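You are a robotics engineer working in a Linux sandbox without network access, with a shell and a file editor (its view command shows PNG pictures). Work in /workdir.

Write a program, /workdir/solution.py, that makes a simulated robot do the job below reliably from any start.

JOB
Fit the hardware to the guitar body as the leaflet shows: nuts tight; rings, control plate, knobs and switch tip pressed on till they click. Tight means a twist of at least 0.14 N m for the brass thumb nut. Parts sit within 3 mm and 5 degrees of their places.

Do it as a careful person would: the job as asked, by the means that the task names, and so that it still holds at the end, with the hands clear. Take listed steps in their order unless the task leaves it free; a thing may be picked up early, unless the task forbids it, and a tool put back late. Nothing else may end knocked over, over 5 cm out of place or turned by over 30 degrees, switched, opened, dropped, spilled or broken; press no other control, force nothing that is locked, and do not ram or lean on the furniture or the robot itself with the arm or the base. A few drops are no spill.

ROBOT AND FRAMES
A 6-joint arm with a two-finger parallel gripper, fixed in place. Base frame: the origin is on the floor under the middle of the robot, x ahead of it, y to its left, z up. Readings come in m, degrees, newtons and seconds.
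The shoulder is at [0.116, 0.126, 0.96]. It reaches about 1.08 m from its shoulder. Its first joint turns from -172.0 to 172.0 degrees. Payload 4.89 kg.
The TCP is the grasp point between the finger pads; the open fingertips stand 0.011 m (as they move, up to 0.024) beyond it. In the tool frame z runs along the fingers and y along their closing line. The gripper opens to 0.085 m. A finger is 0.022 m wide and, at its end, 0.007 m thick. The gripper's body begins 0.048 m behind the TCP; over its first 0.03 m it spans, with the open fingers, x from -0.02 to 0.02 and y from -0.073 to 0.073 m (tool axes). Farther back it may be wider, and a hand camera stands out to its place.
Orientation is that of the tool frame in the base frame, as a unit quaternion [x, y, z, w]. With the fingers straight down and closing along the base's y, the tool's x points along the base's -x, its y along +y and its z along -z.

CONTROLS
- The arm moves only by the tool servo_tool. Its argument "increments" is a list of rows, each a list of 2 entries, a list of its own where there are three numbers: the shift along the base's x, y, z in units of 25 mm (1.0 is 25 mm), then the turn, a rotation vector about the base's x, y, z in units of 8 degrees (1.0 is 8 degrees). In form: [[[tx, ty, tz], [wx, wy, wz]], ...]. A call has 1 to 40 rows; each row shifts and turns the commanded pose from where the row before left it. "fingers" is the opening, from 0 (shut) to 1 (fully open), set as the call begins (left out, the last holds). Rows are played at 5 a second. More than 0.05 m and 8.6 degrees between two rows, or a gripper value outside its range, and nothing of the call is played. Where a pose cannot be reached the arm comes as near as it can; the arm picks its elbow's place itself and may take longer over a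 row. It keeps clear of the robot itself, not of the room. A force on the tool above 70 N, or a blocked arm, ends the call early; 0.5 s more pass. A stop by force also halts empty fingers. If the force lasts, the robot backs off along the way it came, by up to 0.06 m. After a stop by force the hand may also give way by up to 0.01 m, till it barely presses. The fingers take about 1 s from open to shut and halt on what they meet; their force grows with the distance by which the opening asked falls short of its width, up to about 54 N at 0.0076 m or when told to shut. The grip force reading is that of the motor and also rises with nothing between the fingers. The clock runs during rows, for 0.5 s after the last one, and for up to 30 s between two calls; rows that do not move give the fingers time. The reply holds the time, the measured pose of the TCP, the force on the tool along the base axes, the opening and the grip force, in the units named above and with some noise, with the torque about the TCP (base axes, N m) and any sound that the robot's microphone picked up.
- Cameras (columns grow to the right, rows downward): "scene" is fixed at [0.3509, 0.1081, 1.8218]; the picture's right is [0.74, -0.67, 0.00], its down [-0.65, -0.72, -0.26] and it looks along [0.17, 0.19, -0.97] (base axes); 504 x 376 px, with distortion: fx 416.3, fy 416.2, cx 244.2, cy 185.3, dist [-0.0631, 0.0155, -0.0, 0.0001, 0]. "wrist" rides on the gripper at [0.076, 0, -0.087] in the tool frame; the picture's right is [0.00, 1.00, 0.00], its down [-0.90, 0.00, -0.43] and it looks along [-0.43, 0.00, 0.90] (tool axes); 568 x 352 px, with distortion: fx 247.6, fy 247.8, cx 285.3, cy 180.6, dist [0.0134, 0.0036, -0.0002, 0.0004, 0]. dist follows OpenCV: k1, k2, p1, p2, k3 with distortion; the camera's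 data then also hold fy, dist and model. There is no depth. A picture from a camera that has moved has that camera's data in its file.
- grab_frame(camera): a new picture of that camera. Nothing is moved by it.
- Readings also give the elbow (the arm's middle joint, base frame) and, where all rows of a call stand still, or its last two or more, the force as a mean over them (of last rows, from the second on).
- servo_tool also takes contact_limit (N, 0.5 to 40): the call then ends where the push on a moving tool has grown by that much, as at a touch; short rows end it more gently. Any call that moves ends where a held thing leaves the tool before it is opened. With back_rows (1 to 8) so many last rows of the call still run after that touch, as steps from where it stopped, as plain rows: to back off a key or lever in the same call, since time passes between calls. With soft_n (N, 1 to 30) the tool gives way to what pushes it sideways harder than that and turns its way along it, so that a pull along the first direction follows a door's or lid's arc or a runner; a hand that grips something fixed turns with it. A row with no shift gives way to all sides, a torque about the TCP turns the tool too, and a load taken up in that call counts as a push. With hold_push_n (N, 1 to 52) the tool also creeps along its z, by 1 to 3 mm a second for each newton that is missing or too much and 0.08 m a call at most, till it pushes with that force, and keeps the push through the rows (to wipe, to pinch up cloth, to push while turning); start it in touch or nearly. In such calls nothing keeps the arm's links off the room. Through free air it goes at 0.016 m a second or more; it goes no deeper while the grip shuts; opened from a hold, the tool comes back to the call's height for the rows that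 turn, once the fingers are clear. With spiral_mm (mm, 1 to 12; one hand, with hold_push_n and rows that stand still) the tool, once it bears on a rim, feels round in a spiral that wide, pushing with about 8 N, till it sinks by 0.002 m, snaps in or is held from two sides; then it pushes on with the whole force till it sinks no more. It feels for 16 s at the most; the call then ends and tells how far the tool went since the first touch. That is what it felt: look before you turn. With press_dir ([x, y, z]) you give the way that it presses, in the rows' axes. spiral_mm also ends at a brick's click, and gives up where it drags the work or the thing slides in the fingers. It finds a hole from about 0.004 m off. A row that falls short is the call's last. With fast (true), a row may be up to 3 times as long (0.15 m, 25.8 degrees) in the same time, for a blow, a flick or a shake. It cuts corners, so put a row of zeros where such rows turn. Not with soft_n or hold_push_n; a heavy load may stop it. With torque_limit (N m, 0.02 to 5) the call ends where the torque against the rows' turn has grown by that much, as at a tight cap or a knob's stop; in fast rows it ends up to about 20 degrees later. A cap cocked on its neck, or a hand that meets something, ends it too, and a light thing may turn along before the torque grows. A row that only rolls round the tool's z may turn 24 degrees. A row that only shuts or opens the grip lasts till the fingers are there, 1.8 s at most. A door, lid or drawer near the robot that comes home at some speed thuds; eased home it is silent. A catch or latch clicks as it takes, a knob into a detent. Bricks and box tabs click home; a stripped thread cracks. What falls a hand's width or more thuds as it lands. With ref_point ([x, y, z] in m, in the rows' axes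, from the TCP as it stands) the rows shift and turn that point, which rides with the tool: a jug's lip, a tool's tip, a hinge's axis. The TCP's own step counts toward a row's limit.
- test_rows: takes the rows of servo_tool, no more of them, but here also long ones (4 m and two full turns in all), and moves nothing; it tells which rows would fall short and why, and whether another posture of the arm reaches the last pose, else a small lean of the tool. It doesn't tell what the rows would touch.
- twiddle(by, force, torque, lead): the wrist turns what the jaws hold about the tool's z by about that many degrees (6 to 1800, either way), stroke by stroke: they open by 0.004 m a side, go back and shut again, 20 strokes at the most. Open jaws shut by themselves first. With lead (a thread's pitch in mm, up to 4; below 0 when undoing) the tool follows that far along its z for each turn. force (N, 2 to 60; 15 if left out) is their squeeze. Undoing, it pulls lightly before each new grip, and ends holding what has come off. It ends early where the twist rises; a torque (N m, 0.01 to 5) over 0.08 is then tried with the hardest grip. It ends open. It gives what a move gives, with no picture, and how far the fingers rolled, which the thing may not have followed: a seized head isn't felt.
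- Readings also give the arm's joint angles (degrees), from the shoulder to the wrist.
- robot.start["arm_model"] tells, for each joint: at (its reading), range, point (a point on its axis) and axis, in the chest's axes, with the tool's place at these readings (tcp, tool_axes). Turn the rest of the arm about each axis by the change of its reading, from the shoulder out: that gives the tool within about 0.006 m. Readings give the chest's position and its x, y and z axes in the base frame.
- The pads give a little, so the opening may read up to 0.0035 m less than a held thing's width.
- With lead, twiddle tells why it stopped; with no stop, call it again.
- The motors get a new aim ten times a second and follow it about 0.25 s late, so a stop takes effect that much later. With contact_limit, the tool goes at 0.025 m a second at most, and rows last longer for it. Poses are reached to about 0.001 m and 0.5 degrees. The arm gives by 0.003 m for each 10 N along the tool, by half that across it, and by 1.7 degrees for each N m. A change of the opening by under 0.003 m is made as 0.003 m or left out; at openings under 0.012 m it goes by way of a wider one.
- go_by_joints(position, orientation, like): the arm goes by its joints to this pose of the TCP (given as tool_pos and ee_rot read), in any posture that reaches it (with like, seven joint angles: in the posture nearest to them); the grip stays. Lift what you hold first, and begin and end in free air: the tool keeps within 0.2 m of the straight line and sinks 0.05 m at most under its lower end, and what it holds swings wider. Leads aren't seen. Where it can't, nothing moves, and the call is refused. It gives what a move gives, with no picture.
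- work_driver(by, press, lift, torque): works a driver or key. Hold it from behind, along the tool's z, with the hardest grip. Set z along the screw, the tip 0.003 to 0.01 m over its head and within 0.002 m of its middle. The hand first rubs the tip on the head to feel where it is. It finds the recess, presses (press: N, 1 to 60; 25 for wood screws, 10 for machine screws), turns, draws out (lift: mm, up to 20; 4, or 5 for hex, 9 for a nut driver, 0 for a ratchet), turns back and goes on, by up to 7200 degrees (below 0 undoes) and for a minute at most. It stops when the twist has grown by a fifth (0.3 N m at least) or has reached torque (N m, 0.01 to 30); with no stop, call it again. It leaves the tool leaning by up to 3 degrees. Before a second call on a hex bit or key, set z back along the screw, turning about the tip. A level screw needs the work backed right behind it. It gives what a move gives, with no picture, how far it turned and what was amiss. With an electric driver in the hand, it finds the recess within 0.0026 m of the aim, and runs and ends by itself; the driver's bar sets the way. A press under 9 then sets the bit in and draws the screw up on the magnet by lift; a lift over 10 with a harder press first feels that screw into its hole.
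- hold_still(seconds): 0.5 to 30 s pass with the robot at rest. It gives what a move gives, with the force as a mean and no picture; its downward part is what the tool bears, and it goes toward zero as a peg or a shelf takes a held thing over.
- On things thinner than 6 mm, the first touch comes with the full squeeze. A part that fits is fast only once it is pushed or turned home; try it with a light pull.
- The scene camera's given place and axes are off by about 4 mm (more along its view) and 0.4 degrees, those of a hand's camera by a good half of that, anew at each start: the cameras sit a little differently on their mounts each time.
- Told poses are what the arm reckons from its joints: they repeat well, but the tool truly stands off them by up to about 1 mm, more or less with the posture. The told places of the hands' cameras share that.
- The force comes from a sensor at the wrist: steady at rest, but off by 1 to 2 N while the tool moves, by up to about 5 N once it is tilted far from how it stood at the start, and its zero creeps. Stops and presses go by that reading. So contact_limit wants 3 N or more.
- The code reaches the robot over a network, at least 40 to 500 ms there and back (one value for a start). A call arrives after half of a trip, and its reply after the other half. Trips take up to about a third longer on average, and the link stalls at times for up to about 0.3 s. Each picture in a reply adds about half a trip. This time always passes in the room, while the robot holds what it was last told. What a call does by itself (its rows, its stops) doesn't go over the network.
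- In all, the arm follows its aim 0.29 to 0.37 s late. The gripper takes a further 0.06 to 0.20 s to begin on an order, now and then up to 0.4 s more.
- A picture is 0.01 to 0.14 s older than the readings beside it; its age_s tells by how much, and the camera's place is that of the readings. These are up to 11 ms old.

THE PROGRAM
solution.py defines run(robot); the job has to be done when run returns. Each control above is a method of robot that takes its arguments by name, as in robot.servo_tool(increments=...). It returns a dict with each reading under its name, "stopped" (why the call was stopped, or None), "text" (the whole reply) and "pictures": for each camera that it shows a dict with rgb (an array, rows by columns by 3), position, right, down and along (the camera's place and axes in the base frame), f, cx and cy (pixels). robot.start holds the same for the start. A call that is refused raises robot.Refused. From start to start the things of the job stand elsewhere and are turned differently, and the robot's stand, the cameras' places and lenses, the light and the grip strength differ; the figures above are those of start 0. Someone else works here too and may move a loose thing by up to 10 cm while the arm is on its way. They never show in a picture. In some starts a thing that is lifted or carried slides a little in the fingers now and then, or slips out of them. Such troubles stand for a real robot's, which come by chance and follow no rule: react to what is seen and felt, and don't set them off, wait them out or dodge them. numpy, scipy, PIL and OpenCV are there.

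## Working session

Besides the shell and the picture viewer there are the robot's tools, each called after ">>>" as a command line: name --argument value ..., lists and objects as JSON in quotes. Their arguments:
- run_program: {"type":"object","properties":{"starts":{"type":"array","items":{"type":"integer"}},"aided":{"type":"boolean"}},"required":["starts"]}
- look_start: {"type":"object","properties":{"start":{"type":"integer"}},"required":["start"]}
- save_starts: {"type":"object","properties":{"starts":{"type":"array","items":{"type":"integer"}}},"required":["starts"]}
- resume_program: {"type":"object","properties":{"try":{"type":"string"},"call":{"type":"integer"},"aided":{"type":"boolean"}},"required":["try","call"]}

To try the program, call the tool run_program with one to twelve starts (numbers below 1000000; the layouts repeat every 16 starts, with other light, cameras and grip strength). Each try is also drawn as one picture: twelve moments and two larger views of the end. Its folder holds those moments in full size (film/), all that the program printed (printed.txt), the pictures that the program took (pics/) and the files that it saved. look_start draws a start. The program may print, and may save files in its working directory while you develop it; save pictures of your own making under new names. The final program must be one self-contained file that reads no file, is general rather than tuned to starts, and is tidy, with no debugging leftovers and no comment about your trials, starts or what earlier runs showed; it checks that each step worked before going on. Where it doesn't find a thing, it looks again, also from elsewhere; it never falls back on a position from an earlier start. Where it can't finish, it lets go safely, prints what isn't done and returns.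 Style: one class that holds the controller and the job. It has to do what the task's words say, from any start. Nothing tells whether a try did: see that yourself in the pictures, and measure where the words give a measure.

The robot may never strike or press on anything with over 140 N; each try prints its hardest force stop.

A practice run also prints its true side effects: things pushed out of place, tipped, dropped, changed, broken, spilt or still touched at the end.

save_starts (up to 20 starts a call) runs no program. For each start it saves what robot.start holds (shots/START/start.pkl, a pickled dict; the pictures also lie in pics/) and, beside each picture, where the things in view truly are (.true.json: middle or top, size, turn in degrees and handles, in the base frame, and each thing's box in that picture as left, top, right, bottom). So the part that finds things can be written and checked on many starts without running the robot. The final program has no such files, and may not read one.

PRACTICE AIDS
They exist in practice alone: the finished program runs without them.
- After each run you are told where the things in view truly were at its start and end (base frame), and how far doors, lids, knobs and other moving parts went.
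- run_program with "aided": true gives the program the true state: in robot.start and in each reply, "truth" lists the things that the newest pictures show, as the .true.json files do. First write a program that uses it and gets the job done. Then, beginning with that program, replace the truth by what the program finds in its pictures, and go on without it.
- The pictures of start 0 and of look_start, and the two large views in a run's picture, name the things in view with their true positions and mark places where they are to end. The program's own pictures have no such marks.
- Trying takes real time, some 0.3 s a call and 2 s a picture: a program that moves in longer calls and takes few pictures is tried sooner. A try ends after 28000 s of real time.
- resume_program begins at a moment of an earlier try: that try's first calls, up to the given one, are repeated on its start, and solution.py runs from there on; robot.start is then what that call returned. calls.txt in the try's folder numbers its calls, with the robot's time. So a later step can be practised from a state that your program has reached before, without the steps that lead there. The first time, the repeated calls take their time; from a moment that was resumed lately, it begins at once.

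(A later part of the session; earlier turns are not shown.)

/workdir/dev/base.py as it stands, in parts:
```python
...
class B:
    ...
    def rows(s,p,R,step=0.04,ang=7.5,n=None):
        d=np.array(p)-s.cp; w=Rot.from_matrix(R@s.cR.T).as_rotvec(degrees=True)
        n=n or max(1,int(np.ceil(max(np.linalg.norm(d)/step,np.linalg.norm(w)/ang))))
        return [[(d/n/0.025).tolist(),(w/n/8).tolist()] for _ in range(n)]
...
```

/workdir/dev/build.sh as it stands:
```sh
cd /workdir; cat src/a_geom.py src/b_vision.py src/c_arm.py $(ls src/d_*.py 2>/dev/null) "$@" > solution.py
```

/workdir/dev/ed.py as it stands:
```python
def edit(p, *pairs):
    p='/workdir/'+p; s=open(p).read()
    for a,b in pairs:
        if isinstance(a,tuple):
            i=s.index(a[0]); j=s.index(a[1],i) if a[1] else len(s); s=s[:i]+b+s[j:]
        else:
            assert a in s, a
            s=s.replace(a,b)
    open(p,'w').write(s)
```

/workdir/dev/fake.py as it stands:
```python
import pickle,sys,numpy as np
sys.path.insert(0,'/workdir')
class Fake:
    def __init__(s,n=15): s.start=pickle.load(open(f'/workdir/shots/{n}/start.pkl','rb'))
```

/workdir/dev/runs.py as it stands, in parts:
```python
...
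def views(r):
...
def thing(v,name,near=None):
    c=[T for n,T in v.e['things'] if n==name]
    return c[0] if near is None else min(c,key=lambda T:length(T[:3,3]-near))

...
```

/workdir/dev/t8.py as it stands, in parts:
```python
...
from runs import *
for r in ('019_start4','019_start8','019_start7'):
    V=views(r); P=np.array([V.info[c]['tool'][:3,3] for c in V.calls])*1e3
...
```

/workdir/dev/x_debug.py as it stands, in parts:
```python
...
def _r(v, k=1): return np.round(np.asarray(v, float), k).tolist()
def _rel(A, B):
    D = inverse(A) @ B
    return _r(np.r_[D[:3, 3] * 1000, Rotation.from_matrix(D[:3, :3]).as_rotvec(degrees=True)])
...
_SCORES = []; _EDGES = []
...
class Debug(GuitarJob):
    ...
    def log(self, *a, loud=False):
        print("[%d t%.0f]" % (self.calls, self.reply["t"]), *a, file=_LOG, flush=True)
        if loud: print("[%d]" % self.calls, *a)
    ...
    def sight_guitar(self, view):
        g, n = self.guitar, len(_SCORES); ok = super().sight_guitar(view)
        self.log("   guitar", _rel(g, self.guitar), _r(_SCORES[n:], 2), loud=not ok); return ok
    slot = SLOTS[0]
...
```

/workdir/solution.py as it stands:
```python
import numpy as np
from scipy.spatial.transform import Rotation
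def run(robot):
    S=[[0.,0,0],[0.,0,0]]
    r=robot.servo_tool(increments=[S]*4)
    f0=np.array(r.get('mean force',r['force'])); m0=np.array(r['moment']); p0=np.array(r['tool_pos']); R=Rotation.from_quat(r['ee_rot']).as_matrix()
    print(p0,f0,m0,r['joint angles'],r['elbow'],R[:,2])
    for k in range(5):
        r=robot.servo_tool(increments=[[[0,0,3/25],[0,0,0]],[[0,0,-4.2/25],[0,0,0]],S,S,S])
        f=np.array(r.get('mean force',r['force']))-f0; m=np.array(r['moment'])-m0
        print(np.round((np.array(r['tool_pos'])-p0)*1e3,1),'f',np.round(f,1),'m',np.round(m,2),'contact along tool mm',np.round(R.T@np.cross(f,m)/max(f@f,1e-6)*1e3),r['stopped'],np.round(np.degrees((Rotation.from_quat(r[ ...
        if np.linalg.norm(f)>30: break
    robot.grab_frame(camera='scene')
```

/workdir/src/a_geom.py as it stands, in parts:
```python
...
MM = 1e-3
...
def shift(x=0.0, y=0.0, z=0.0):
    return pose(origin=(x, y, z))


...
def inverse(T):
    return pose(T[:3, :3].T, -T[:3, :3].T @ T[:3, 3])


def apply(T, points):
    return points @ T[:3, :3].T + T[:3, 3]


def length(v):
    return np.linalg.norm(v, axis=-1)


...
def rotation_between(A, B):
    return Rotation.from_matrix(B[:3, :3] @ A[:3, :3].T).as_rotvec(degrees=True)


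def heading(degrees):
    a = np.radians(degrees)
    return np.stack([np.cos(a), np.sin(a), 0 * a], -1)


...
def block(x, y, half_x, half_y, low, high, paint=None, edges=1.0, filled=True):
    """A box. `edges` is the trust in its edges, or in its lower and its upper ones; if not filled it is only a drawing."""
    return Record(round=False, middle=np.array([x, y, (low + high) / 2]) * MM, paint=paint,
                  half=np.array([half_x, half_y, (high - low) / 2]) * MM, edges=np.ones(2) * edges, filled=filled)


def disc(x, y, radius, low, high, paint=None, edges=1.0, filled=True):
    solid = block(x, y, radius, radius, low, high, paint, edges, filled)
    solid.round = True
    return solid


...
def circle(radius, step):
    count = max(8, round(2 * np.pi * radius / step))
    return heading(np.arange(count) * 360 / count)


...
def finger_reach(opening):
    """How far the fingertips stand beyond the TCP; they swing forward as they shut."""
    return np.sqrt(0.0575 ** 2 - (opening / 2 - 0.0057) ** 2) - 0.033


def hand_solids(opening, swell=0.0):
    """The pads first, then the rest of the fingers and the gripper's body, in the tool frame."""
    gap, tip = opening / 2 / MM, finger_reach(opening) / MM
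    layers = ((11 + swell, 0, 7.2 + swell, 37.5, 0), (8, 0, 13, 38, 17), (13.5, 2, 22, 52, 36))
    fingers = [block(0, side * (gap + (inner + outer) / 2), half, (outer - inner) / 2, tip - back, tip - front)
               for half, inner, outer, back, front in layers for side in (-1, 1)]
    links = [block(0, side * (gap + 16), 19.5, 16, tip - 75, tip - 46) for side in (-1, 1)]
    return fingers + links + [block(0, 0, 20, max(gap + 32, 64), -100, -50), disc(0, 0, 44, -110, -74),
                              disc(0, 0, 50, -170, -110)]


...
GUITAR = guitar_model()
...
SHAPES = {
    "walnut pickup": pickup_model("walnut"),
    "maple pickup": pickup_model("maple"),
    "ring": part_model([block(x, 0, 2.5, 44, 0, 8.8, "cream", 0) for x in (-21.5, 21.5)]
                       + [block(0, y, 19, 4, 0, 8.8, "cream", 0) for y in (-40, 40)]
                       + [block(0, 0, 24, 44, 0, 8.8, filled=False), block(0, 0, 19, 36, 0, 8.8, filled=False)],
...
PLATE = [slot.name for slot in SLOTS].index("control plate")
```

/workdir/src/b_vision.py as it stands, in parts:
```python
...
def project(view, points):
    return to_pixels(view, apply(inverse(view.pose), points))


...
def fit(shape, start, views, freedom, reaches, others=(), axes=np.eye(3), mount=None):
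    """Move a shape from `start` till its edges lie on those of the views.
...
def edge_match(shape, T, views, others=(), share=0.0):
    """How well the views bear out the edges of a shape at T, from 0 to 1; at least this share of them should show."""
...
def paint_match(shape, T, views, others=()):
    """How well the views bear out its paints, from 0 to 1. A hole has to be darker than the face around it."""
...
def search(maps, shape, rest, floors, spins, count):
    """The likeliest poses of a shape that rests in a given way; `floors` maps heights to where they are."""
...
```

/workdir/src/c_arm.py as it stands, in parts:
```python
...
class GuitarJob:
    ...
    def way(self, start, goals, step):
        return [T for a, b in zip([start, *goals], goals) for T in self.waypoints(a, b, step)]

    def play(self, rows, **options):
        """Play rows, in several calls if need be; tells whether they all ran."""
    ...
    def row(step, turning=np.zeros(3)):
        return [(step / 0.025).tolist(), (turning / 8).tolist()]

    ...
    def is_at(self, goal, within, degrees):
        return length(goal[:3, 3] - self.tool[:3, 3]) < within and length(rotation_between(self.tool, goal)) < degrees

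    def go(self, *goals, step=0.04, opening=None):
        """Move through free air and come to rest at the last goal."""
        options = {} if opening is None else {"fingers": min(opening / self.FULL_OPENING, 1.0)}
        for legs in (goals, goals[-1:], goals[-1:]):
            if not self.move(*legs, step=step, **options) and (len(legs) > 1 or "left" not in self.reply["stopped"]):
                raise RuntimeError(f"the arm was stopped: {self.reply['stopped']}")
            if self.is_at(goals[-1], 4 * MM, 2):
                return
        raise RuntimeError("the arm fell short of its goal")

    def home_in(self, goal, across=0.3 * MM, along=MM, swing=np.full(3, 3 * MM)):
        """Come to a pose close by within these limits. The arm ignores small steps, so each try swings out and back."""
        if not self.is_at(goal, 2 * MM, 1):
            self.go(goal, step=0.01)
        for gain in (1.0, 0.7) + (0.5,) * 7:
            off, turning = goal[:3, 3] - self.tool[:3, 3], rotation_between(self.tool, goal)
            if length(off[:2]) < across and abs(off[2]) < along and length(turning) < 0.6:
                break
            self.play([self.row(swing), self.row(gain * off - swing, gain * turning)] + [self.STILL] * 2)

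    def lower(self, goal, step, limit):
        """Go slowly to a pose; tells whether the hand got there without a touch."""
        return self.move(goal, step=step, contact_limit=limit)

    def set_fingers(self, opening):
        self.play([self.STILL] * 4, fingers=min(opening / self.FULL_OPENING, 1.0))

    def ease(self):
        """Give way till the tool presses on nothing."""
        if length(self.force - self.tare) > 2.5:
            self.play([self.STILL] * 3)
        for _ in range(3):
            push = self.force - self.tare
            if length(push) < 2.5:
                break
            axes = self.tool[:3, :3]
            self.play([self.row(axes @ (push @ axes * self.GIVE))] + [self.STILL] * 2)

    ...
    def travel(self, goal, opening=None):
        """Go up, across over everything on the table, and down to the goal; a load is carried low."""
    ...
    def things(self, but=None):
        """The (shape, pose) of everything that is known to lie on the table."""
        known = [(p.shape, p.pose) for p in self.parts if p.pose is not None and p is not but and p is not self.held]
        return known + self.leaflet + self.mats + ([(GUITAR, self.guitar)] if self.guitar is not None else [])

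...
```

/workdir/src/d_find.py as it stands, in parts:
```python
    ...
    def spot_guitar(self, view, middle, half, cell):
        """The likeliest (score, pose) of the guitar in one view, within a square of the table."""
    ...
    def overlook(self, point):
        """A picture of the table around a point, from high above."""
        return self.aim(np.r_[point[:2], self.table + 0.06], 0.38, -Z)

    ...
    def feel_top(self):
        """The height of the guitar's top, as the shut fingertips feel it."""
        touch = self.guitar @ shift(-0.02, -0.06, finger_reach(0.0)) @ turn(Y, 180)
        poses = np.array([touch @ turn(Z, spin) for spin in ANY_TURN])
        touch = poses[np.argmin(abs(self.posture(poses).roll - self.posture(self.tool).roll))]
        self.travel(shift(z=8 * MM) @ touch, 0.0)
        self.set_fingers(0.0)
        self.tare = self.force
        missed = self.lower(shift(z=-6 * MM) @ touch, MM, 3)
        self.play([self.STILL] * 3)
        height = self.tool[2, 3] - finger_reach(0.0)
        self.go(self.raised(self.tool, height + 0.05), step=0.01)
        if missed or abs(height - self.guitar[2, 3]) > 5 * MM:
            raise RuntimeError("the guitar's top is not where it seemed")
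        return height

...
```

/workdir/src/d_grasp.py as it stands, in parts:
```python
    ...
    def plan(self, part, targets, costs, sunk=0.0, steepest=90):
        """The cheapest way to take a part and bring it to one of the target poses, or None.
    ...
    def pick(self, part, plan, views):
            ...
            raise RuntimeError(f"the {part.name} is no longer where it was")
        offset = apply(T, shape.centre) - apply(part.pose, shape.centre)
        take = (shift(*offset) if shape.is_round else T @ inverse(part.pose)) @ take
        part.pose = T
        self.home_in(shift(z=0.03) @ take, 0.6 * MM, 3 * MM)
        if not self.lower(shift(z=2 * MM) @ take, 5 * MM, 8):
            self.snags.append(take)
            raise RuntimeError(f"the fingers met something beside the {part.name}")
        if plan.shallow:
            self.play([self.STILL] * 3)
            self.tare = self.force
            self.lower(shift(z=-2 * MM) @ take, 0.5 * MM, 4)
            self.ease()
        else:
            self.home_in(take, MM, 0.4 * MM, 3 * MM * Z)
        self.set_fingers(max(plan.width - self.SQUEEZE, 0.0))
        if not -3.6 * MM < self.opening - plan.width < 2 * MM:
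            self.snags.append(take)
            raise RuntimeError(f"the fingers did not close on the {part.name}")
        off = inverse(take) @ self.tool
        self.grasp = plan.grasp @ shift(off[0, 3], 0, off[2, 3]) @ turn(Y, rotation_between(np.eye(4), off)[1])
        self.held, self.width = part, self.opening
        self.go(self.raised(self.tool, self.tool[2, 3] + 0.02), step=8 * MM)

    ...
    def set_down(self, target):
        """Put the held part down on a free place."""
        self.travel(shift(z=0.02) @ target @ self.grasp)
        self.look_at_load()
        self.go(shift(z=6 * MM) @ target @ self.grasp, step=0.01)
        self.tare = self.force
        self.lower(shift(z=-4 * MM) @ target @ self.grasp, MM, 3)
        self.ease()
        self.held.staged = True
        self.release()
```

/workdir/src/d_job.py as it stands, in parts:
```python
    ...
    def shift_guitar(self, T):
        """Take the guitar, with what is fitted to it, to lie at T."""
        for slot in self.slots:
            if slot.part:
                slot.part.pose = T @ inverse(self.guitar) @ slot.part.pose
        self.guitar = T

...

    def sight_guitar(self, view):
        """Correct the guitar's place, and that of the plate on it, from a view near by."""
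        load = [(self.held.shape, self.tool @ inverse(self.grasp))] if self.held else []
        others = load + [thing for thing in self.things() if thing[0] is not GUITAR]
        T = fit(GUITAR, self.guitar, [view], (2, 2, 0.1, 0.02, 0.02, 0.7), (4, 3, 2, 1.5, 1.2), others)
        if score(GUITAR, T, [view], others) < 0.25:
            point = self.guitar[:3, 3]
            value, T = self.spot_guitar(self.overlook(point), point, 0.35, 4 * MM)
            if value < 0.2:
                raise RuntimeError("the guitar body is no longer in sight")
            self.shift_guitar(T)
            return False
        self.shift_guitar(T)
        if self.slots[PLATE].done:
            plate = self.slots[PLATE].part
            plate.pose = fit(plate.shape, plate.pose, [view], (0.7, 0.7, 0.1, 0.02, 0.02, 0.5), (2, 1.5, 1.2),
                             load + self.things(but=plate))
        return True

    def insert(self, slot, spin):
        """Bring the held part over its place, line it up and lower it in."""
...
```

>>> resume_program --try "023_start13" --call 398

```text
start 13: the program ran to its end; ended at 1134 s after 7 calls; force stops 0; side effects: none; picture: runs/024_start13/film.png
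truly, at the start (base frame, m): guitar body middle [0.63, 0.397, 0.773], turned -45.0 degrees; maple pickup middle [0.88, 0.219, 0.762], turned -47.0 degrees; walnut pickup middle [0.972, 0.178, 0.761], turned 78.0 degrees; bridge middle [0.475, 0.608, 0.756], turned 33.0 degrees; tailpiece middle [0.419, 0.647, 0.755], turned -45.0 degrees; pickup ring middle [0.735, 0.154, 0.753], turned 42.0 degrees; pickup ring middle [0.81, 0.081, 0.753], turned -45.0 degrees; brass thumb nut middle [0.413, 0.488, 0.746], turned 64.0 degrees; brass thumb nut middle [0.541, 0.66, 0.746], turned -168.0 degrees; control plate middle [0.353, 0.581, 0.764], turned -45.0 degrees; wooden knob middle [0.371, 0.456, 0.748], turned 66.0 degrees; wooden knob middle [0.294, 0.47, 0.748], turned 109.0 degrees; switch tip middle [0.26, 0.53, 0.755], turned -81.0 degrees; hardware board middle [0.371, 0.599, 0.744], turned -45.0 degrees
truly, at the end (base frame, m): guitar body middle [0.63, 0.397, 0.773], turned -45.0 degrees; maple pickup middle [0.676, 0.353, 0.781], turned -45.0 degrees; walnut pickup middle [0.625, 0.405, 0.781], turned 135.0 degrees; bridge middle [0.589, 0.442, 0.791], turned 134.0 degrees; tailpiece middle [0.555, 0.477, 0.788], turned -45.0 degrees; pickup ring middle [0.625, 0.405, 0.785], turned 135.0 degrees; pickup ring middle [0.676, 0.353, 0.785], turned 134.0 degrees; brass thumb nut middle [0.525, 0.448, 0.8], turned 45.0 degrees; brass thumb nut middle [0.584, 0.505, 0.8], turned -179.0 degrees; control plate middle [0.517, 0.378, 0.784], turned -45.0 degrees; wooden knob middle [0.371, 0.456, 0.748], turned 66.0 degrees; wooden knob middle [0.294, 0.47, 0.748], turned 109.0 degrees; switch tip middle [0.262, 0.53, 0.755], turned 3.0 degrees; hardware board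 middle [0.371, 0.599, 0.744], turned -45.0 degrees; red plug middle [0.484, 0.889, 0.751], turned 45.0 degrees; red patch lead middle [0.574, 0.829, 0.748]
[0.2616 0.5482 0.7698] [ 5.22  0.92 -0.49] [-0.09  0.21 -0.67] [66.9, 72.5, 0.0, 41.4, 40.7, 115.5, -7.2] [0.213, 0.3759, 1.0869] [ 0.05974627 -0.96360235 -0.26057799]
[-0.1 -0.2 -1. ] f [0.3 0.1 2.7] m [0.15 0.06 0.02] contact along tool mm [-14.  18. -53.] None [ 0.4  0.1 -0.1]
[ 0.2 -0.5 -1.6] f [ 0.5 -1.6  6.1] m [0.49 0.12 0.  ] contact along tool mm [  0.  14. -79.] None [ 0.8  0.2 -0. ]
[ 0.3  0.7 -2.1] f [ 0.1 -2.3  8.3] m [0.57 0.12 0.07] contact along tool mm [  1.  12. -67.] None [ 1.   0.3 -0.1]
[ 0.3  0.7 -2.4] f [-0.5 -3.4  9.6] m [0.71 0.16 0.06] contact along tool mm [  5.  13. -70.] None [ 1.3  0.3 -0.1]
[ 0.3  0.5 -2.9] f [-0.5 -4.3 11.8] m [0.9  0.18 0.09] contact along tool mm [  5.  12. -72.] None [ 1.6  0.2 -0. ]
```

```bash
cd /workdir; bash dev/build.sh; ls runs/024_start13/pics | tail -3; cat > dev/t9.py <<'E'
import sys; sys.path.insert(0,'/workdir/dev')
from runs import *
V=views('023_start13')
ims=[]
for c in V.calls[6:8]+[389,391]:
    v=V[c]; G=thing(v,'guitar'); im=np.ascontiguousarray(v.p['rgb'][...,::-1])
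    for p in ([-.44,-.113,-.04],[-.366,-.161,-.031]):
        cv2.circle(im,tuple(project(v,apply(G,np.array([p])))[0].astype(int)),4,(0,255,0),1)
    ims.append(im)
cv2.imwrite('dev/a.png',np.vstack([np.hstack(ims[:2]),np.hstack(ims[2:])]))
E
python3 dev/t9.py
```

```text
453_scene.json
453_scene.png
```

View /workdir/dev/a.png

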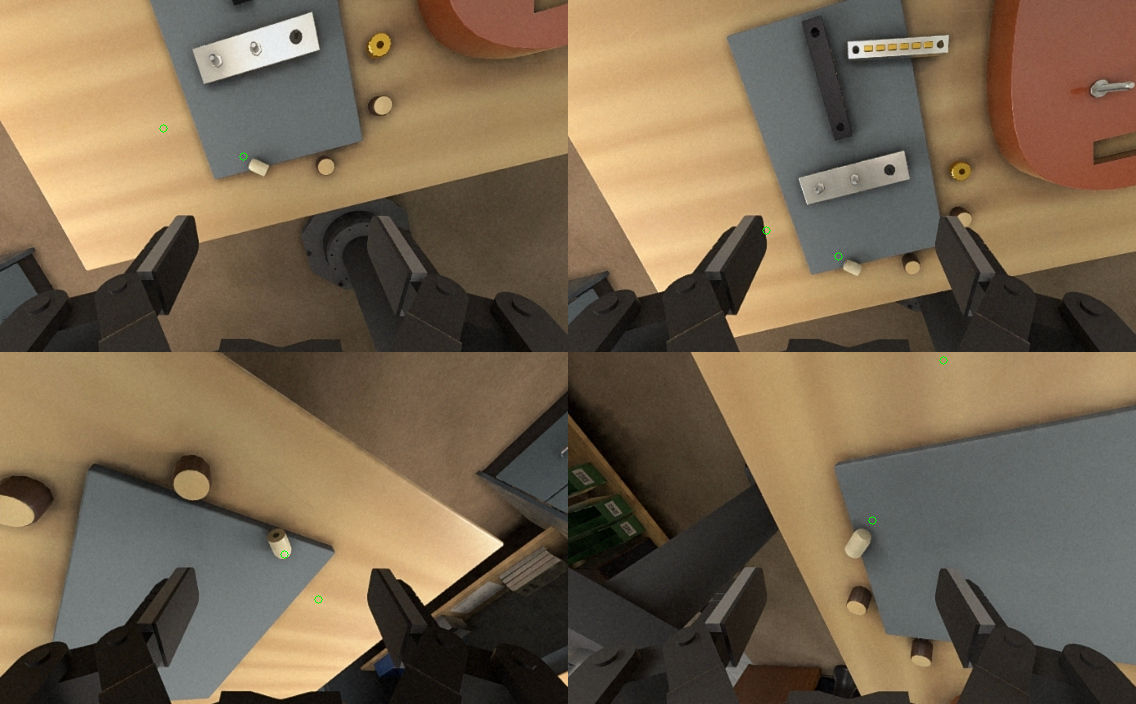

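```bash
cd /workdir; grep -h "pick switch" runs/01[789]*/log.txt runs/023*/log.txt | cut -c1-120; cat > solution.py <<'E'
import numpy as np
from scipy.spatial.transform import Rotation
def run(robot):
    S=[[0.,0,0],[0.,0,0]]
    r=robot.servo_tool(increments=[S]*4)
    f0=np.array(r.get('mean force',r['force'])); m0=np.array(r['moment']); p0=np.array(r['tool_pos']); R=Rotation.from_quat(r['ee_rot']).as_matrix()
    def say(n,r):
        f=np.array(r.get('mean force',r['force']))-f0; m=np.array(r['moment'])-m0
        print(n,np.round((np.array(r['tool_pos'])-p0)*1e3,1),'f',np.round(f,1),'m',np.round(m,2),r['stopped'],np.round(np.degrees((Rotation.from_quat(r['ee_rot'])*Rotation.from_matrix(R).inv()).as_rotvec()),1),r['grip_width'])
    for dz in (-2,-2,-2,-2,-2,-2):
        say('down',robot.servo_tool(increments=[[[0,0,dz/25],[0,0,0]],S,S,S]))
        say(' close',robot.servo_tool(increments=[S]*4,fingers=4.7/85))
        say(' open',robot.servo_tool(increments=[S]*4,fingers=24/85))
E
```

```text
[375 t998] pick switch [0.242, 0.445, 0.746] t90 c15 w12+6 tilt 0/0 tip [-3.0, 0.0, 3.7] 
[396 t1047] pick switch [0.256, 0.471, 0.755] t90 c60 w12+12 tilt 15/75 tip [-2.1, 0.0, 13.3] 
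[416 t1083] pick switch [0.263, 0.48, 0.758] t0 c6 w12+12 tilt 0/0 tip [0.0, 0.0, 1.9] 
[384 t1080] pick switch [0.282, 0.789, 0.746] t89 c64 w12+12 tilt 15/75 tip [-2.1, 0.0, 13.3] 
[404 t1129] pick switch [0.275, 0.727, 0.758] t0 c6 w12+12 tilt 0/0 tip [0.0, 0.0, 1.9] 
[537 t1404] pick switch [0.56, 0.686, 0.756] t89 c52 w12+12 tilt 65/25 tip [-5.7, 0.0, 3.2] 
[377 t1054] pick switch [0.33, 0.603, 0.755] t90 c47 w12+12 tilt 70/20 tip [-5.9, 0.0, 3.0] 
[496 t1312] pick switch [0.236, 0.715, 0.746] t90 c44 w12+6 tilt 16/5 tip [-0.3, 0.0, 8.7] shallow
[428 t1158] pick switch [0.343, 0.792, 0.755] t89 c73 w12+12 tilt 15/75 tip [-2.1, 0.0, 13.3] 
[448 t1207] pick switch [0.335, 0.715, 0.758] t0 c6 w12+12 tilt 0/0 tip [0.0, 0.0, 1.9] 
[443 t1200] pick switch [0.416, 0.534, 0.755] t92 c72 w12+12 tilt 17/75 tip [-1.8, 0.0, 16.0] shallow
[464 t1253] pick switch [0.412, 0.596, 0.759] t0 c6 w12+12 tilt 0/0 tip [0.0, 0.0, 1.9] 
[598 t1662] pick switch [0.255, 0.622, 0.755] t90 c62 w12+12 tilt 65/25 tip [-5.9, 0.0, -2.4] 
[407 t1213] pick switch [0.336, 0.747, 0.746] t90 c44 w12+6 tilt 16/5 tip [-0.3, 0.0, 8.7] shallow
[427 t1264] pick switch [0.361, 0.724, 0.755] t90 c60 w12+12 tilt 15/75 tip [-2.1, 0.0, 13.3] 
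[445 t1312] pick switch [0.362, 0.726, 0.758] t0 c6 w12+12 tilt 0/0 tip [0.0, 0.0, 1.9] 
[417 t1163] pick switch [0.377, 0.649, 0.755] t90 c65 w12+12 tilt 15/75 tip [-2.1, 0.0, 13.3] 
[438 t1211] pick switch [0.373, 0.642, 0.758] t0 c6 w12+12 tilt 0/0 tip [0.0, 0.0, 1.9] 
[365 t1052] pick switch [0.342, 0.429, 0.746] t90 c15 w12+6 tilt 0/0 tip [-3.0, 0.0, 3.7] 
[384 t1098] pick switch [0.334, 0.461, 0.755] t90 c67 w12+12 tilt 15/75 tip [-2.1, 0.0, 13.3] 
[403 t1135] pick switch [0.413, 0.435, 0.789] t0 c6 w12+12 tilt 0/0 tip [0.0, 0.0, 1.9] 
[393 t1110] pick switch [0.262, 0.531, 0.755] t89 c45 w12+12 tilt 75/15 tip [-6.4, 0.0, 3.8] 
[423 t1174] pick switch [0.273, 0.591, 0.755] t90 c49 w12+12 tilt 70/20 tip [-6.3, 0.0, 4.0] 
```

>>> resume_program --try "023_start13" --call 398

```text
start 13: the program ran to its end; ended at 1162 s after 19 calls; force stops 1, the hardest at 124 N; side effects: none; picture: runs/025_start13/film.png
truly, at the start (base frame, m): guitar body middle [0.63, 0.397, 0.773], turned -45.0 degrees; maple pickup middle [0.88, 0.219, 0.762], turned -47.0 degrees; walnut pickup middle [0.972, 0.178, 0.761], turned 78.0 degrees; bridge middle [0.475, 0.608, 0.756], turned 33.0 degrees; tailpiece middle [0.419, 0.647, 0.755], turned -45.0 degrees; pickup ring middle [0.735, 0.154, 0.753], turned 42.0 degrees; pickup ring middle [0.81, 0.081, 0.753], turned -45.0 degrees; brass thumb nut middle [0.413, 0.488, 0.746], turned 64.0 degrees; brass thumb nut middle [0.541, 0.66, 0.746], turned -168.0 degrees; control plate middle [0.353, 0.581, 0.764], turned -45.0 degrees; wooden knob middle [0.371, 0.456, 0.748], turned 66.0 degrees; wooden knob middle [0.294, 0.47, 0.748], turned 109.0 degrees; switch tip middle [0.26, 0.53, 0.755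], turned -81.0 degrees; hardware board middle [0.371, 0.599, 0.744], turned -45.0 degrees
truly, at the end (base frame, m): guitar body middle [0.63, 0.397, 0.773], turned -45.0 degrees; maple pickup middle [0.676, 0.353, 0.781], turned -45.0 degrees; walnut pickup middle [0.625, 0.405, 0.781], turned 135.0 degrees; bridge middle [0.589, 0.442, 0.791], turned 134.0 degrees; tailpiece middle [0.555, 0.477, 0.788], turned -45.0 degrees; pickup ring middle [0.625, 0.405, 0.785], turned 135.0 degrees; pickup ring middle [0.676, 0.353, 0.785], turned 134.0 degrees; brass thumb nut middle [0.525, 0.448, 0.8], turned 45.0 degrees; brass thumb nut middle [0.584, 0.505, 0.8], turned -179.0 degrees; control plate middle [0.517, 0.378, 0.784], turned -45.0 degrees; wooden knob middle [0.371, 0.456, 0.748], turned 66.0 degrees; wooden knob middle [0.294, 0.47, 0.748], turned 109.0 degrees; switch tip middle [0.259, 0.509, 0.749], turned -128.0 degrees; hardware board middle [0.37, 0.599, 0.744], turned -46.0 degrees; red plug middle [0.484, 0.889, 0.751], turned 45.0 degrees; red patch lead middle [0.574, 0.829, 0.748]
down [-0.1 -0.3 -1.2] f [ 0.2 -1.3  4.1] m [0.28 0.09 0.03] None [ 0.4  0.1 -0.1] 0.0247
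 close [ 0.1  0.2 -1. ] f [ 0.  -1.6  3.8] m [ 0.33  0.06 -0.08] None [ 0.4  0.2 -0.1] 0.0118
 open [ 0.1  0.2 -1.1] f [ 0.1 -1.   3.9] m [0.24 0.03 0.  ] None [ 0.5  0.3 -0.1] 0.0236
down [ 0.1  0.1 -2.3] f [-0.3 -3.1  8.6] m [0.67 0.06 0.05] None [ 1.   0.3 -0.1] 0.0236
 close [ 0.3  0.2 -2.4] f [-0.2 -2.6  8.8] m [0.4  0.09 0.01] None [1.  0.2 0.1] 0.0118
 open [ 0.   0.2 -2.4] f [-0.1  0.2  0.8] m [-0.07  0.   -0.03] None [ 1.2  0.3 -0.1] 0.0236
down [ 0.4  0.  -3.1] f [-0.7 -4.2 10.8] m [0.82 0.09 0.1 ] None [1.6 0.3 0.1] 0.0236
 close [ 0.6  0.3 -2.2] f [-0.8 -3.9 11. ] m [ 3.05 -0.1  -0.51] None [ 1.   0.1 -0.2] 0.0118
 open [ 1.3  0.6 -0.1] f [-0.3  0.2  0.5] m [ 0.03  0.02 -0.01] None [ 1.7 -0.1 -0.1] 0.0236
down [ 0.7  0.4 -3.7] f [ 0.4 -5.3 17.3] m [ 1.02  0.1  -0.01] None [ 1.9  0.3 -0.1] 0.0236
 close [-0.2 -0.8 -1.8] f [ 1.2 -5.2 20.8] m [0.11 0.01 0.05] stopped in row 4: the force on the tool passed its limit at 124 N (the readings are from after the stop); the commanded pose is now the measured one [ 2.4  0.4 -0.4] 0.0118
 open [-0.2 -1.6 -0.8] f [-0.2  0.5  0.4] m [-0.02  0.01 -0.01] None [ 1.4  0.4 -0.3] 0.0236
down [-0.2 -1.7 -2.9] f [-0.3  0.5  0.4] m [-0.02 -0.01  0.05] None [ 1.4  0.4 -0.3] 0.0236
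 close [-0.2 -1.5 -3.1] f [-0.2  0.1  2.2] m [0.18 0.01 0.03] None [ 1.6  0.3 -0.3] 0.0057
 open [-0.2 -1.4 -2.8] f [-0.1  0.   2.6] m [0.2  0.07 0.  ] None [ 1.4  0.3 -0.2] 0.0243
down [-0.1 -1.3 -3.4] f [-0.1 -2.2  6.7] m [0.44 0.1  0.02] None [ 2.   0.3 -0.2] 0.0243
 close [-0.3 -1.2 -3.3] f [-0.2 -1.4  8.2] m [-0.13  0.    0.03] None [ 1.9  0.4 -0.2] 0.0004
 open [-0.7 -1.2 -3.4] f [-0.1 -0.1  0.9] m [ 0.    0.04 -0.03] None [ 2.   0.2 -0.1] 0.0239
```

```bash
cd /workdir; python3 - <<'E'
import sys; sys.path.insert(0,'dev')
from ed import edit
edit('src/a_geom.py',("""    return fingers + links + [block(0, 0, 20, max(gap + 32, 64), -100, -50), disc(0, 0, 44, -110, -74),
                              disc(0, 0, 50, -170, -110)]""","""    return fingers + links + [block(0, 0, 20, max(gap + 32, 64), -100, -50), disc(0, 0, 52, -170, -78)]"""))
edit('src/c_arm.py',
("""            if self.is_at(goals[-1], 4 * MM, 2):
                return
""","""            if self.is_at(goals[-1], 4 * MM, 2):
                return
            if length(self.force) > 12:
                raise RuntimeError("the hand has met something")
"""),
(("    def home_in(","    def lower("),'''    def home_in(self, goal, across=0.3 * MM, along=MM, swing=np.full(3, 3 * MM)):
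        """Come to a pose close by within these limits, unless something is in the way.

        The arm ignores small steps, so each try swings out and back.
        """
        if not self.is_at(goal, 2 * MM, 1):
            self.go(goal, step=0.01)
        self.tare = self.force
        for gain in (1.0, 0.7) + (0.5,) * 7:
            off, turning = goal[:3, 3] - self.tool[:3, 3], rotation_between(self.tool, goal)
            if length(off[:2]) < across and abs(off[2]) < along and length(turning) < 0.6:
                break
            self.play([self.row(swing), self.row(gain * off - swing, gain * turning)] + [self.STILL] * 2)
            if length(self.force - self.tare) > 4:
                return self.ease()

'''))
edit('src/d_grasp.py',
(("        if plan.shallow:\n","        self.set_fingers(max(plan.width"),'''        self.play([self.STILL] * 3)
        self.tare = self.force
        if plan.shallow:
            self.settle_on(shift(z=-2 * MM) @ take, finger_reach(plan.width) - finger_reach(plan.opening))
        else:
            self.home_in(take, MM, 0.4 * MM, 3 * MM * Z)
'''))
E
grep -n "mean force" -r dev/*.py | head -3; grep -h "   guitar" runs/01[789]*/log.txt runs/023*/log.txt | sed 's/.*\] \[\([0-9.]*\).*/\1/' | sort -n | awk '{a[NR]=$1} END {print NR, a[1],a[2],a[3],a[5],a[10],a[20],a[int(NR/10)],a[int(NR/2)]}'
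```

```text
dev/solution_017.py:747:        self.force = np.array(reply.get("mean force", reply["force"]))
dev/solution_017.py:1611:        extra = {k: v for k, v in reply.items() if k not in ('t','tool_pos','ee_rot','force','moment','grip_width','gripper_force','joint angles','elbow','chest position','chest axes','stopped','text','pictures','truth','mean force','stops so far','arm_model',"joints allow a turn about the tool's z of") and not k.startswith('stopped in')}
dev/x_debug.py:28:        extra = {k: v for k, v in reply.items() if k not in ('t','tool_pos','ee_rot','force','moment','grip_width','gripper_force','joint angles','elbow','chest position','chest axes','stopped','text','pictures','truth','mean force','stops so far','arm_model',"joints allow a turn about the tool's z of") and not k.startswith('stopped in')}
511 0.25 0.3 0.31 0.32 0.34 0.37 0.41 0.5
```

```bash
cd /workdir; python3 - <<'E'
import sys; sys.path.insert(0,'dev')
from ed import edit
edit('src/c_arm.py',
("""            if self.is_at(goals[-1], 4 * MM, 2):
                return
""","""            if self.is_at(goals[-1], 4 * MM, 2):
                self.tare = self.force
                return
"""),
("""            self.go(goal, step=0.01)
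        self.tare = self.force
""","""            self.go(goal, step=0.01)
"""))
edit('src/d_grasp.py',
(("        self.play([self.STILL] * 3)\n        self.tare = self.force\n        if plan.shallow","        self.set_fingers(max(plan.width"),'''        grip = take
        if plan.shallow:
            swing = finger_reach(plan.width) - finger_reach(plan.opening)
            self.lower(shift(z=-2 * MM - swing) @ take, 0.5 * MM, 4)
            self.ease()
            grip = shift(z=swing + 0.4 * MM) @ self.tool
        self.home_in(grip, MM, 0.35 * MM, 3 * MM * Z)
'''),
("""        self.go(shift(z=6 * MM) @ target @ self.grasp, step=0.01)
        self.tare = self.force
""","""        self.go(shift(z=6 * MM) @ target @ self.grasp, step=0.01)
"""))
edit('src/d_find.py',("""        self.set_fingers(0.0)
        self.tare = self.force
""","""        self.set_fingers(0.0)
"""))
E
bash dev/build.sh; cat > dev/t9.py <<'E'
import sys; sys.path.insert(0,'/workdir/dev')
from runs import *
rng=np.random.default_rng(0); rows=[]
for r in ('023_start13','023_start12','019_start8','019_start2','018_start9'):
    V=views(r)
    for c in V.calls:
        e=V.info[c]
        if 'insert' in e['why'][-3:] and e['held'] or 'inspect' in e['why'][-3:] and c%3==0:
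            v=V[c]; G=thing(v,'guitar'); others=[t for t in v.things if t[0] is not GUITAR]+([(SHAPES[e['held'][0]],e['held'][1])] if e['held'] else [])
            out=[]
            for d in (0,8,15,30,60):
                T=fit(GUITAR,G@shift(*heading(rng.uniform(0,360))*d*MM),[v],(2,2,.1,.02,.02,.7),(4,3,2,1.5,1.2),others)
                out+=[edge_match(GUITAR,T,[v],others),paint_match(GUITAR,T,[v],others),length(T[:3,3]-G[:3,3])*1e3]
            rows.append(out)
            if out[0]*(.15+out[1])<.35: print(r,c,e['held'] and e['held'][0],np.round(out[:3],2))
A=np.array(rows)
for k,d in enumerate((0,8,15,30,60)):
    a=A[:,3*k:3*k+3]; a=a[a[:,2]>3] if d else a
    print(d,len(a),'edge',np.round(np.percentile(a[:,0],[0,5,50,95,100]),2),'score',np.round(np.percentile(a[:,0]*(.15+a[:,1]),[0,5,50,95,100]),2))
E
python3 dev/t9.py
```

```text
023_start13 331 control plate [0.42 0.45 0.36]
019_start8 332 nut [0.64 0.38 0.33]
019_start8 450 switch tip [0.55 0.49 0.75]
019_start8 452 switch tip [0.56 0.44 0.22]
0 172 edge [0.42 0.56 0.67 0.75 0.77] score [0.25 0.39 0.5  0.61 0.69]
8 170 edge [0.11 0.14 0.24 0.4  0.45] score [0.06 0.09 0.18 0.3  0.36]
15 172 edge [0.07 0.1  0.16 0.3  0.41] score [0.05 0.06 0.12 0.22 0.29]
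30 172 edge [0.05 0.07 0.13 0.23 0.33] score [0.03 0.05 0.09 0.16 0.27]
60 172 edge [0.05 0.07 0.11 0.2  0.26] score [0.03 0.04 0.07 0.14 0.22]
```

```bash
cd /workdir; python3 - <<'E'
import sys; sys.path.insert(0,'dev')
from ed import edit
edit('src/d_job.py',
(("    def sight_guitar(","        if self.slots[PLATE].done:\n            plate = self"),'''    def has_guitar_moved(self):
        """Look for the guitar from above; if it lies where it did, the hand comes back to where it was."""
        point, here = self.guitar[:3, 3], self.tool
        value, T = self.spot_guitar(self.overlook(point), point, 0.35, 4 * MM)
        if value < 0.2:
            raise RuntimeError("the guitar body is no longer in sight")
        if length(apply(T, GUITAR.rim) - apply(self.guitar, GUITAR.rim)).max() < 5 * MM:
            self.travel(here)
            return False
        self.shift_guitar(T)
        return True

    def sight_guitar(self, view):
        """Correct the guitar's place, and that of the plate on it, from a view near by; tells whether it is there."""
        load = [(self.held.shape, self.tool @ inverse(self.grasp))] if self.held else []
        others = load + [thing for thing in self.things() if thing[0] is not GUITAR]
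        T = fit(GUITAR, self.guitar, [view], (2, 2, 0.1, 0.02, 0.02, 0.7), (4, 3, 2, 1.5, 1.2), others)
        if edge_match(GUITAR, T, [view], others) < 0.38:
            return not self.has_guitar_moved()
        self.shift_guitar(T)
'''))
edit('dev/x_debug.py',("""g, n = self.guitar, len(_SCORES); ok = super().sight_guitar(view)
        self.log("   guitar", _rel(g, self.guitar), _r(_SCORES[n:], 2), loud=not ok); return ok""","""g, n = self.guitar, len(_EDGES); ok = super().sight_guitar(view)
        self.log("   guitar", _rel(g, self.guitar), _r(_EDGES[n:], 2), loud=not ok or len(_EDGES) > n + 1); return ok
    def home_in(self, goal, *a):
        n = self.calls; super().home_in(goal, *a)
        if self.calls > n + 6 or length(self.force - self.tare) > 2.5: self.log("   home_in", self.calls - n, _r((self.tool[:3, 3] - goal[:3, 3]) * 1e3), "F", _r(self.force - self.tare))"""))
E
bash dev/build.sh dev/x_debug.py; python3 -c "import solution"
```

```text
(no output)
```

>>> run_program --starts '[14,15,4,6]'

```text
start 14: the program ran to its end; ended at 1478 s after 602 calls; force stops 0; side effects: none; picture: runs/026_start14/film.png
truly, at the start (base frame, m): guitar body middle [0.615, 0.452, 0.773], turned -45.0 degrees; maple pickup middle [0.842, 0.319, 0.762], turned -47.0 degrees; walnut pickup middle [0.928, 0.217, 0.76], turned -143.0 degrees; bridge middle [0.401, 0.74, 0.756], turned -45.0 degrees; tailpiece middle [0.43, 0.706, 0.755], turned -45.0 degrees; pickup ring middle [0.77, 0.245, 0.753], turned -27.0 degrees; pickup ring middle [0.802, 0.171, 0.753], turned -47.0 degrees; brass thumb nut middle [0.481, 0.608, 0.746], turned 134.0 degrees; brass thumb nut middle [0.535, 0.704, 0.746], turned -41.0 degrees; control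 plate middle [0.423, 0.611, 0.764], turned 46.0 degrees; wooden knob middle [0.296, 0.58, 0.757], turned -165.0 degrees; wooden knob middle [0.34, 0.75, 0.749], turned 46.0 degrees; switch tip middle [0.249, 0.609, 0.755], turned -157.0 degrees
truly, at the end (base frame, m): guitar body middle [0.616, 0.443, 0.773], turned -41.0 degrees; maple pickup middle [0.666, 0.403, 0.781], turned 139.0 degrees; walnut pickup middle [0.61, 0.451, 0.781], turned -41.0 degrees; bridge middle [0.57, 0.485, 0.791], turned -40.0 degrees; tailpiece middle [0.533, 0.517, 0.788], turned -41.0 degrees; pickup ring middle [0.61, 0.451, 0.785], turned 139.0 degrees; pickup ring middle [0.666, 0.403, 0.785], turned -41.0 degrees; brass thumb nut middle [0.507, 0.485, 0.8], turned 51.0 degrees; brass thumb nut middle [0.56, 0.547, 0.8], turned -30.0 degrees; control plate middle [0.505, 0.414, 0.784], turned -41.0 degrees; wooden knob middle [0.477, 0.438, 0.793], turned 166.0 degrees; wooden knob middle [0.505, 0.414, 0.793], turned 147.0 degrees; switch tip middle [0.532, 0.391, 0.794], turned 101.0 degrees; hardware board middle [0.382, 0.658, 0.744], turned -45.0 degrees; guitar leaflet middle [0.833, 0.654, 0.873], turned -43.0 degrees; pickup board middle [0.814, 0.238, 0.744], turned -47.0 degrees
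Trouble: the ring has slipped out of the fingers
[116] inspect ring False 0.08 [-0.2, -0.5, 1.7, -0.4, 0.1, 0.1]
[120] inspect ring False 0.10 [1.3, -0.8, 2.5, 0.1, 0.1, -0.8]
Trouble: the ring is not in its place
[561]    guitar [9.6, -3.5, 0.0, 0.0, -0.0, 3.7] [0.15, 0.48, 0.25, 0.23]
All the hardware is fitted.
[602] end t1478 cpu 136

start 15: the program ran to its end; ended at 1597 s after 620 calls; force stops 0; side effects: none; picture: runs/026_start15/film.png
truly, at the start (base frame, m): guitar body middle [0.589, 0.441, 0.773], turned -45.0 degrees; maple pickup middle [0.848, 0.24, 0.762], turned 139.0 degrees; walnut pickup middle [0.867, 0.149, 0.762], turned -136.0 degrees; bridge middle [0.366, 0.705, 0.756], turned -45.0 degrees; tailpiece middle [0.395, 0.67, 0.755], turned -45.0 degrees; pickup ring middle [0.717, 0.169, 0.753], turned -52.0 degrees; pickup ring middle [0.766, 0.106, 0.753], turned -52.0 degrees; brass thumb nut middle [0.445, 0.616, 0.755], turned -176.0 degrees; brass thumb nut middle [0.462, 0.752, 0.746], turned -22.0 degrees; control plate middle [0.329, 0.605, 0.764], turned -45.0 degrees; wooden knob middle [0.252, 0.515, 0.748], turned -5.0 degrees; wooden knob middle [0.322, 0.539, 0.757], turned 113.0 degrees; switch tip middle [0.332, 0.477, 0.746], turned -153.0 degrees
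truly, at the end (base frame, m): guitar body middle [0.586, 0.445, 0.773], turned -44.0 degrees; maple pickup middle [0.633, 0.402, 0.781], turned 136.0 degrees; walnut pickup middle [0.579, 0.453, 0.781], turned 136.0 degrees; bridge middle [0.543, 0.49, 0.791], turned -44.0 degrees; tailpiece middle [0.507, 0.523, 0.788], turned -44.0 degrees; pickup ring middle [0.58, 0.453, 0.785], turned -44.0 degrees; pickup ring middle [0.633, 0.402, 0.785], turned -44.0 degrees; brass thumb nut middle [0.479, 0.493, 0.8], turned -168.0 degrees; brass thumb nut middle [0.536, 0.552, 0.8], turned -40.0 degrees; control plate middle [0.473, 0.423, 0.784], turned -44.0 degrees; wooden knob middle [0.447, 0.448, 0.793], turned -14.0 degrees; wooden knob middle [0.473, 0.423, 0.793], turned 88.0 degrees; switch tip middle [0.498, 0.398, 0.794], turned 53.0 degrees; hardware board middle [0.346, 0.622, 0.744], turned -45.0 degrees; guitar leaflet middle [0.783, 0.632, 0.873], turned -48.0 degrees
Trouble: the tailpiece is no longer where it was
All the hardware is fitted.
[620] end t1597 cpu 144

start 4: the program ran to its end; ended at 1540 s after 564 calls; force stops 0; side effects: none; picture: runs/026_start4/film.png
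truly, at the start (base frame, m): guitar body middle [0.562, 0.471, 0.773], turned -47.0 degrees; maple pickup middle [0.774, 0.301, 0.762], turned -45.0 degrees; walnut pickup middle [0.862, 0.2, 0.76], turned -144.0 degrees; bridge middle [0.284, 0.751, 0.755], turned -12.0 degrees; tailpiece middle [0.359, 0.706, 0.755], turned -45.0 degrees; pickup ring middle [0.664, 0.223, 0.753], turned 27.0 degrees; pickup ring middle [0.787, 0.165, 0.753], turned 47.0 degrees; brass thumb nut middle [0.369, 0.583, 0.749], turned -140.0 degrees; brass thumb nut middle [0.454, 0.757, 0.746], turned 41.0 degrees; control plate middle [0.293, 0.64, 0.764], turned -45.0 degrees; wooden knob middle [0.192, 0.595, 0.757], turned 83.0 degrees; wooden knob middle [0.155, 0.647, 0.749], turned -132.0 degrees; switch tip middle [0.319, 0.534, 0.746], turned 104.0 degrees; pickup board middle [0.75, 0.219, 0.744], turned -45.0 degrees
truly, at the end (base frame, m): guitar body middle [0.562, 0.47, 0.773], turned -47.0 degrees; maple pickup middle [0.607, 0.424, 0.781], turned -47.0 degrees; walnut pickup middle [0.556, 0.478, 0.781], turned 133.0 degrees; bridge middle [0.52, 0.516, 0.791], turned -47.0 degrees; tailpiece middle [0.488, 0.551, 0.788], turned -47.0 degrees; pickup ring middle [0.556, 0.478, 0.785], turned 133.0 degrees; pickup ring middle [0.607, 0.424, 0.785], turned 134.0 degrees; brass thumb nut middle [0.458, 0.523, 0.8], turned 166.0 degrees; brass thumb nut middle [0.518, 0.579, 0.8], turned 10.0 degrees; control plate middle [0.448, 0.453, 0.784], turned -47.0 degrees; wooden knob middle [0.423, 0.48, 0.793], turned 67.0 degrees; wooden knob middle [0.448, 0.453, 0.793], turned 157.0 degrees; switch tip middle [0.472, 0.427, 0.794], turned 27.0 degrees; hardware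 board middle [0.311, 0.658, 0.744], turned -45.0 degrees; guitar leaflet middle [0.752, 0.655, 0.873], turned -42.0 degrees
All the hardware is fitted.
[564] end t1540 cpu 145

start 6: the program ran to its end; ended at 1971 s after 595 calls; force stops 0; side effects: none; picture: runs/026_start6/film.png
truly, at the start (base frame, m): guitar body middle [0.697, 0.406, 0.773], turned -41.0 degrees; maple pickup middle [0.964, 0.274, 0.762], turned 3.0 degrees; walnut pickup middle [1.021, 0.2, 0.762], turned -51.0 degrees; bridge middle [0.412, 0.687, 0.747], turned -68.0 degrees; tailpiece middle [0.536, 0.67, 0.755], turned -45.0 degrees; pickup ring middle [0.869, 0.181, 0.753], turned -51.0 degrees; pickup ring middle [0.947, 0.137, 0.753], turned -75.0 degrees; brass thumb nut middle [0.556, 0.617, 0.755], turned -45.0 degrees; brass thumb nut middle [0.494, 0.79, 0.746], turned -86.0 degrees; control plate middle [0.456, 0.582, 0.764], turned -132.0 degrees; wooden knob middle [0.393, 0.513, 0.748], turned 113.0 degrees; wooden knob middle [0.376, 0.597, 0.757], turned 124.0 degrees; switch tip middle [0.597, 0.635, 0.755], turned 171.0 degrees; hardware board middle [0.488, 0.622, 0.744], turned -45.0 degrees
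truly, at the end (base frame, m): guitar body middle [0.696, 0.406, 0.773], turned -41.0 degrees; maple pickup middle [0.745, 0.365, 0.781], turned 139.0 degrees; walnut pickup middle [0.69, 0.413, 0.781], turned 139.0 degrees; bridge middle [0.65, 0.448, 0.791], turned 139.0 degrees; tailpiece middle [0.614, 0.479, 0.788], turned -41.0 degrees; pickup ring middle [0.689, 0.413, 0.785], turned -41.0 degrees; pickup ring middle [0.745, 0.365, 0.785], turned -41.0 degrees; brass thumb nut middle [0.587, 0.448, 0.8], turned -65.0 degrees; brass thumb nut middle [0.641, 0.51, 0.8], turned -111.0 degrees; control plate middle [0.52, 0.492, 0.751], turned -122.0 degrees; wooden knob middle [0.393, 0.513, 0.748], turned 113.0 degrees; wooden knob middle [0.376, 0.597, 0.757], turned 124.0 degrees; switch tip middle [0.595, 0.634, 0.755], turned -157.0 degrees; hardware board middle [0.488, 0.622, 0.744], turned -45.0 degrees; guitar leaflet middle [0.929, 0.626, 0.873], turned -40.0 degrees
Trouble: the maple pickup has slipped out of the fingers
[80] inspect maple pickup False 0.05 [-0.1, -0.8, -11.4, -0.1, -0.2, 0.0]
[84] inspect maple pickup False 0.05 [-0.3, -1.0, -13.4, -0.1, 0.1, 0.6]
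Trouble: the maple pickup is not in its place
[90] HUNT maple pickup 0
[314] inspect bridge False 0.03 [-0.7, 0.2, 3.7, 0.3, 0.2, 0.2]
[318] inspect bridge False 0.04 [0.3, -0.2, 3.2, -0.2, -0.0, -0.1]
Trouble: the bridge is not in its place
[472] HUNT control plate 0
Trouble: no way to grasp the control plate
Trouble: no way to grasp the control plate
Trouble: no way to grasp the control plate
Trouble: no way to grasp the control plate
Trouble: no way to grasp the control plate
Trouble: no way to grasp the control plate
Trouble: no way to grasp the control plate
Trouble: no way to grasp the control plate
Trouble: no way to grasp the control plate
Trouble: no way to grasp the control plate
Trouble: no way to grasp the control plate
Trouble: no way to grasp the control plate
Trouble: no way to grasp the control plate
Trouble: no way to grasp the control plate
Not done: control plate, switch tip, knob, knob
[595] end t1971 cpu 455
```

```bash
cd /workdir; big(){ grep -E "   guitar" runs/$1/log.txt | python3 -c "
import sys,re
for l in sys.stdin:
    v=eval(re.search(r'guitar (\[.*?\])',l)[1])
    if abs(v[0])+abs(v[1])>1.6 or abs(v[5])>.6: print(l.rstrip())"; }; big 026_start14; echo; big 026_start15; echo; awk -F'[][ ]' '$2>=520 && $2<=565' runs/026_start14/log.txt | cut -c1-240
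```

```text
[561 t1403]    guitar [9.6, -3.5, 0.0, 0.0, -0.0, 3.7] [0.15, 0.48, 0.25, 0.23]

[222 t457]    guitar [-1.9, -0.1, 0.0, -0.0, 0.0, -0.2] [0.74]
[372 t942]    guitar [-2.3, -0.5, 0.0, -0.0, 0.0, -0.3] [0.55]
[554 t1476]    guitar [-1.6, -1.3, 0.0, 0.0, 0.0, -0.1] [0.6]

[520 t1308]    lower [-101.1, -96.4, 50.6] -> [-101.2, -96.5, 46.0] touch F [-0.3, 0.5, 1.3]
[521 t1311]    reply None {'heard': 'snap'} tcp [-100.8, -96.0, 44.5] w0.0 F [-4.0, -3.4, 22.0]
[521 t1311]    push {'hold_push_n': 25} [-100.8, -96.0, 44.5] F [-4.7, -3.7, 21.9]
[527 t1319] done snap cpu 2
[527 t1319] ==== fill knob
[533 t1339]    close knob 0.55 [0.339, 0.749, 0.749] t90 3
[533 t1339] pick knob [0.339, 0.749, 0.749] t90 c58 w18+12 tilt 20/70 tip [-3.9, 0.0, 14.6] 
[537 t1351]    lower [-418.2, 15.0, 17.9] -> [-417.5, 15.6, -9.9] free F [-0.3, 0.3, 0.0]
[540 t1355]    picked w17.6 edges [0.71, 0.69] moved [-0.0, 0.1, -0.2] off [0.4, 0.0, -0.0, 0.0, -0.0, 0.0]
[540 t1355] set_down [-376.0, 14.0, -31.0] [0.0, 0.0, 1.0]
[542 t1364]    inhand [0.2, -0.3, 0.5] [-0.0, -0.5, -0.0] [0.68, 0.7, 0.14, 0.13, 0.7, 0.67, 0.32, 0.37] w17.6
[544 t1367]    lower [-310.0, 111.0, -24.5, -0.1, -0.2] -> [-309.8, 110.9, -30.4, -0.1, -0.1] touch F [0.2, -0.2, -0.1]
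[546 t1371] staged snap cpu 4
[546 t1371] ==== fill knob
[550 t1381]    close knob 0.88 [0.357, 0.729, 0.757] t0 2
[550 t1381] pick knob [0.357, 0.729, 0.757] t0 c7 w18+12 tilt 0/0 tip [0.0, 0.0, 1.5] 
[554 t1388]    lower [-375.9, 14.0, 25.1] -> [-375.8, 13.6, -3.1] free F [0.1, 0.4, 0.1]
[557 t1393]    picked w17.6 edges [0.78, 0.81] moved [0.2, -0.0, -0.0] off [-0.4, 0.0, 0.1, 0.0, -0.4, 0.0]
[557 t1393] insert knob
[559 t1398]    inhand [0.1, -0.3, 9.9] [0.0, 0.0, -0.0] [0.14, 0.18, 0.67, 0.67, 0.14, 0.13, 0.35, 0.15] w17.6
[561 t1403]    guitar [9.6, -3.5, 0.0, 0.0, -0.0, 3.7] [0.15, 0.48, 0.25, 0.23]
[563 t1408]    inhand [0.1, 0.0, -0.0] [-0.0, 0.1, 0.0] [0.68, 0.68, 0.67, 0.15, 0.57, 0.66, 0.41, 0.35] w17.6
[563 t1408]    guitar [-0.5, -1.0, 0.0, -0.0, 0.0, 0.6] [0.66]
[565 t1410]    inhand [0.1, 0.0, -0.0] [0.0, 0.2, -0.0] [0.7, 0.69, 0.69, 0.21, 0.62, 0.67, 0.39, 0.39] w17.6
[565 t1410]    guitar [0.1, -0.1, 0.0, -0.0, -0.0, 0.0] [0.65]
```

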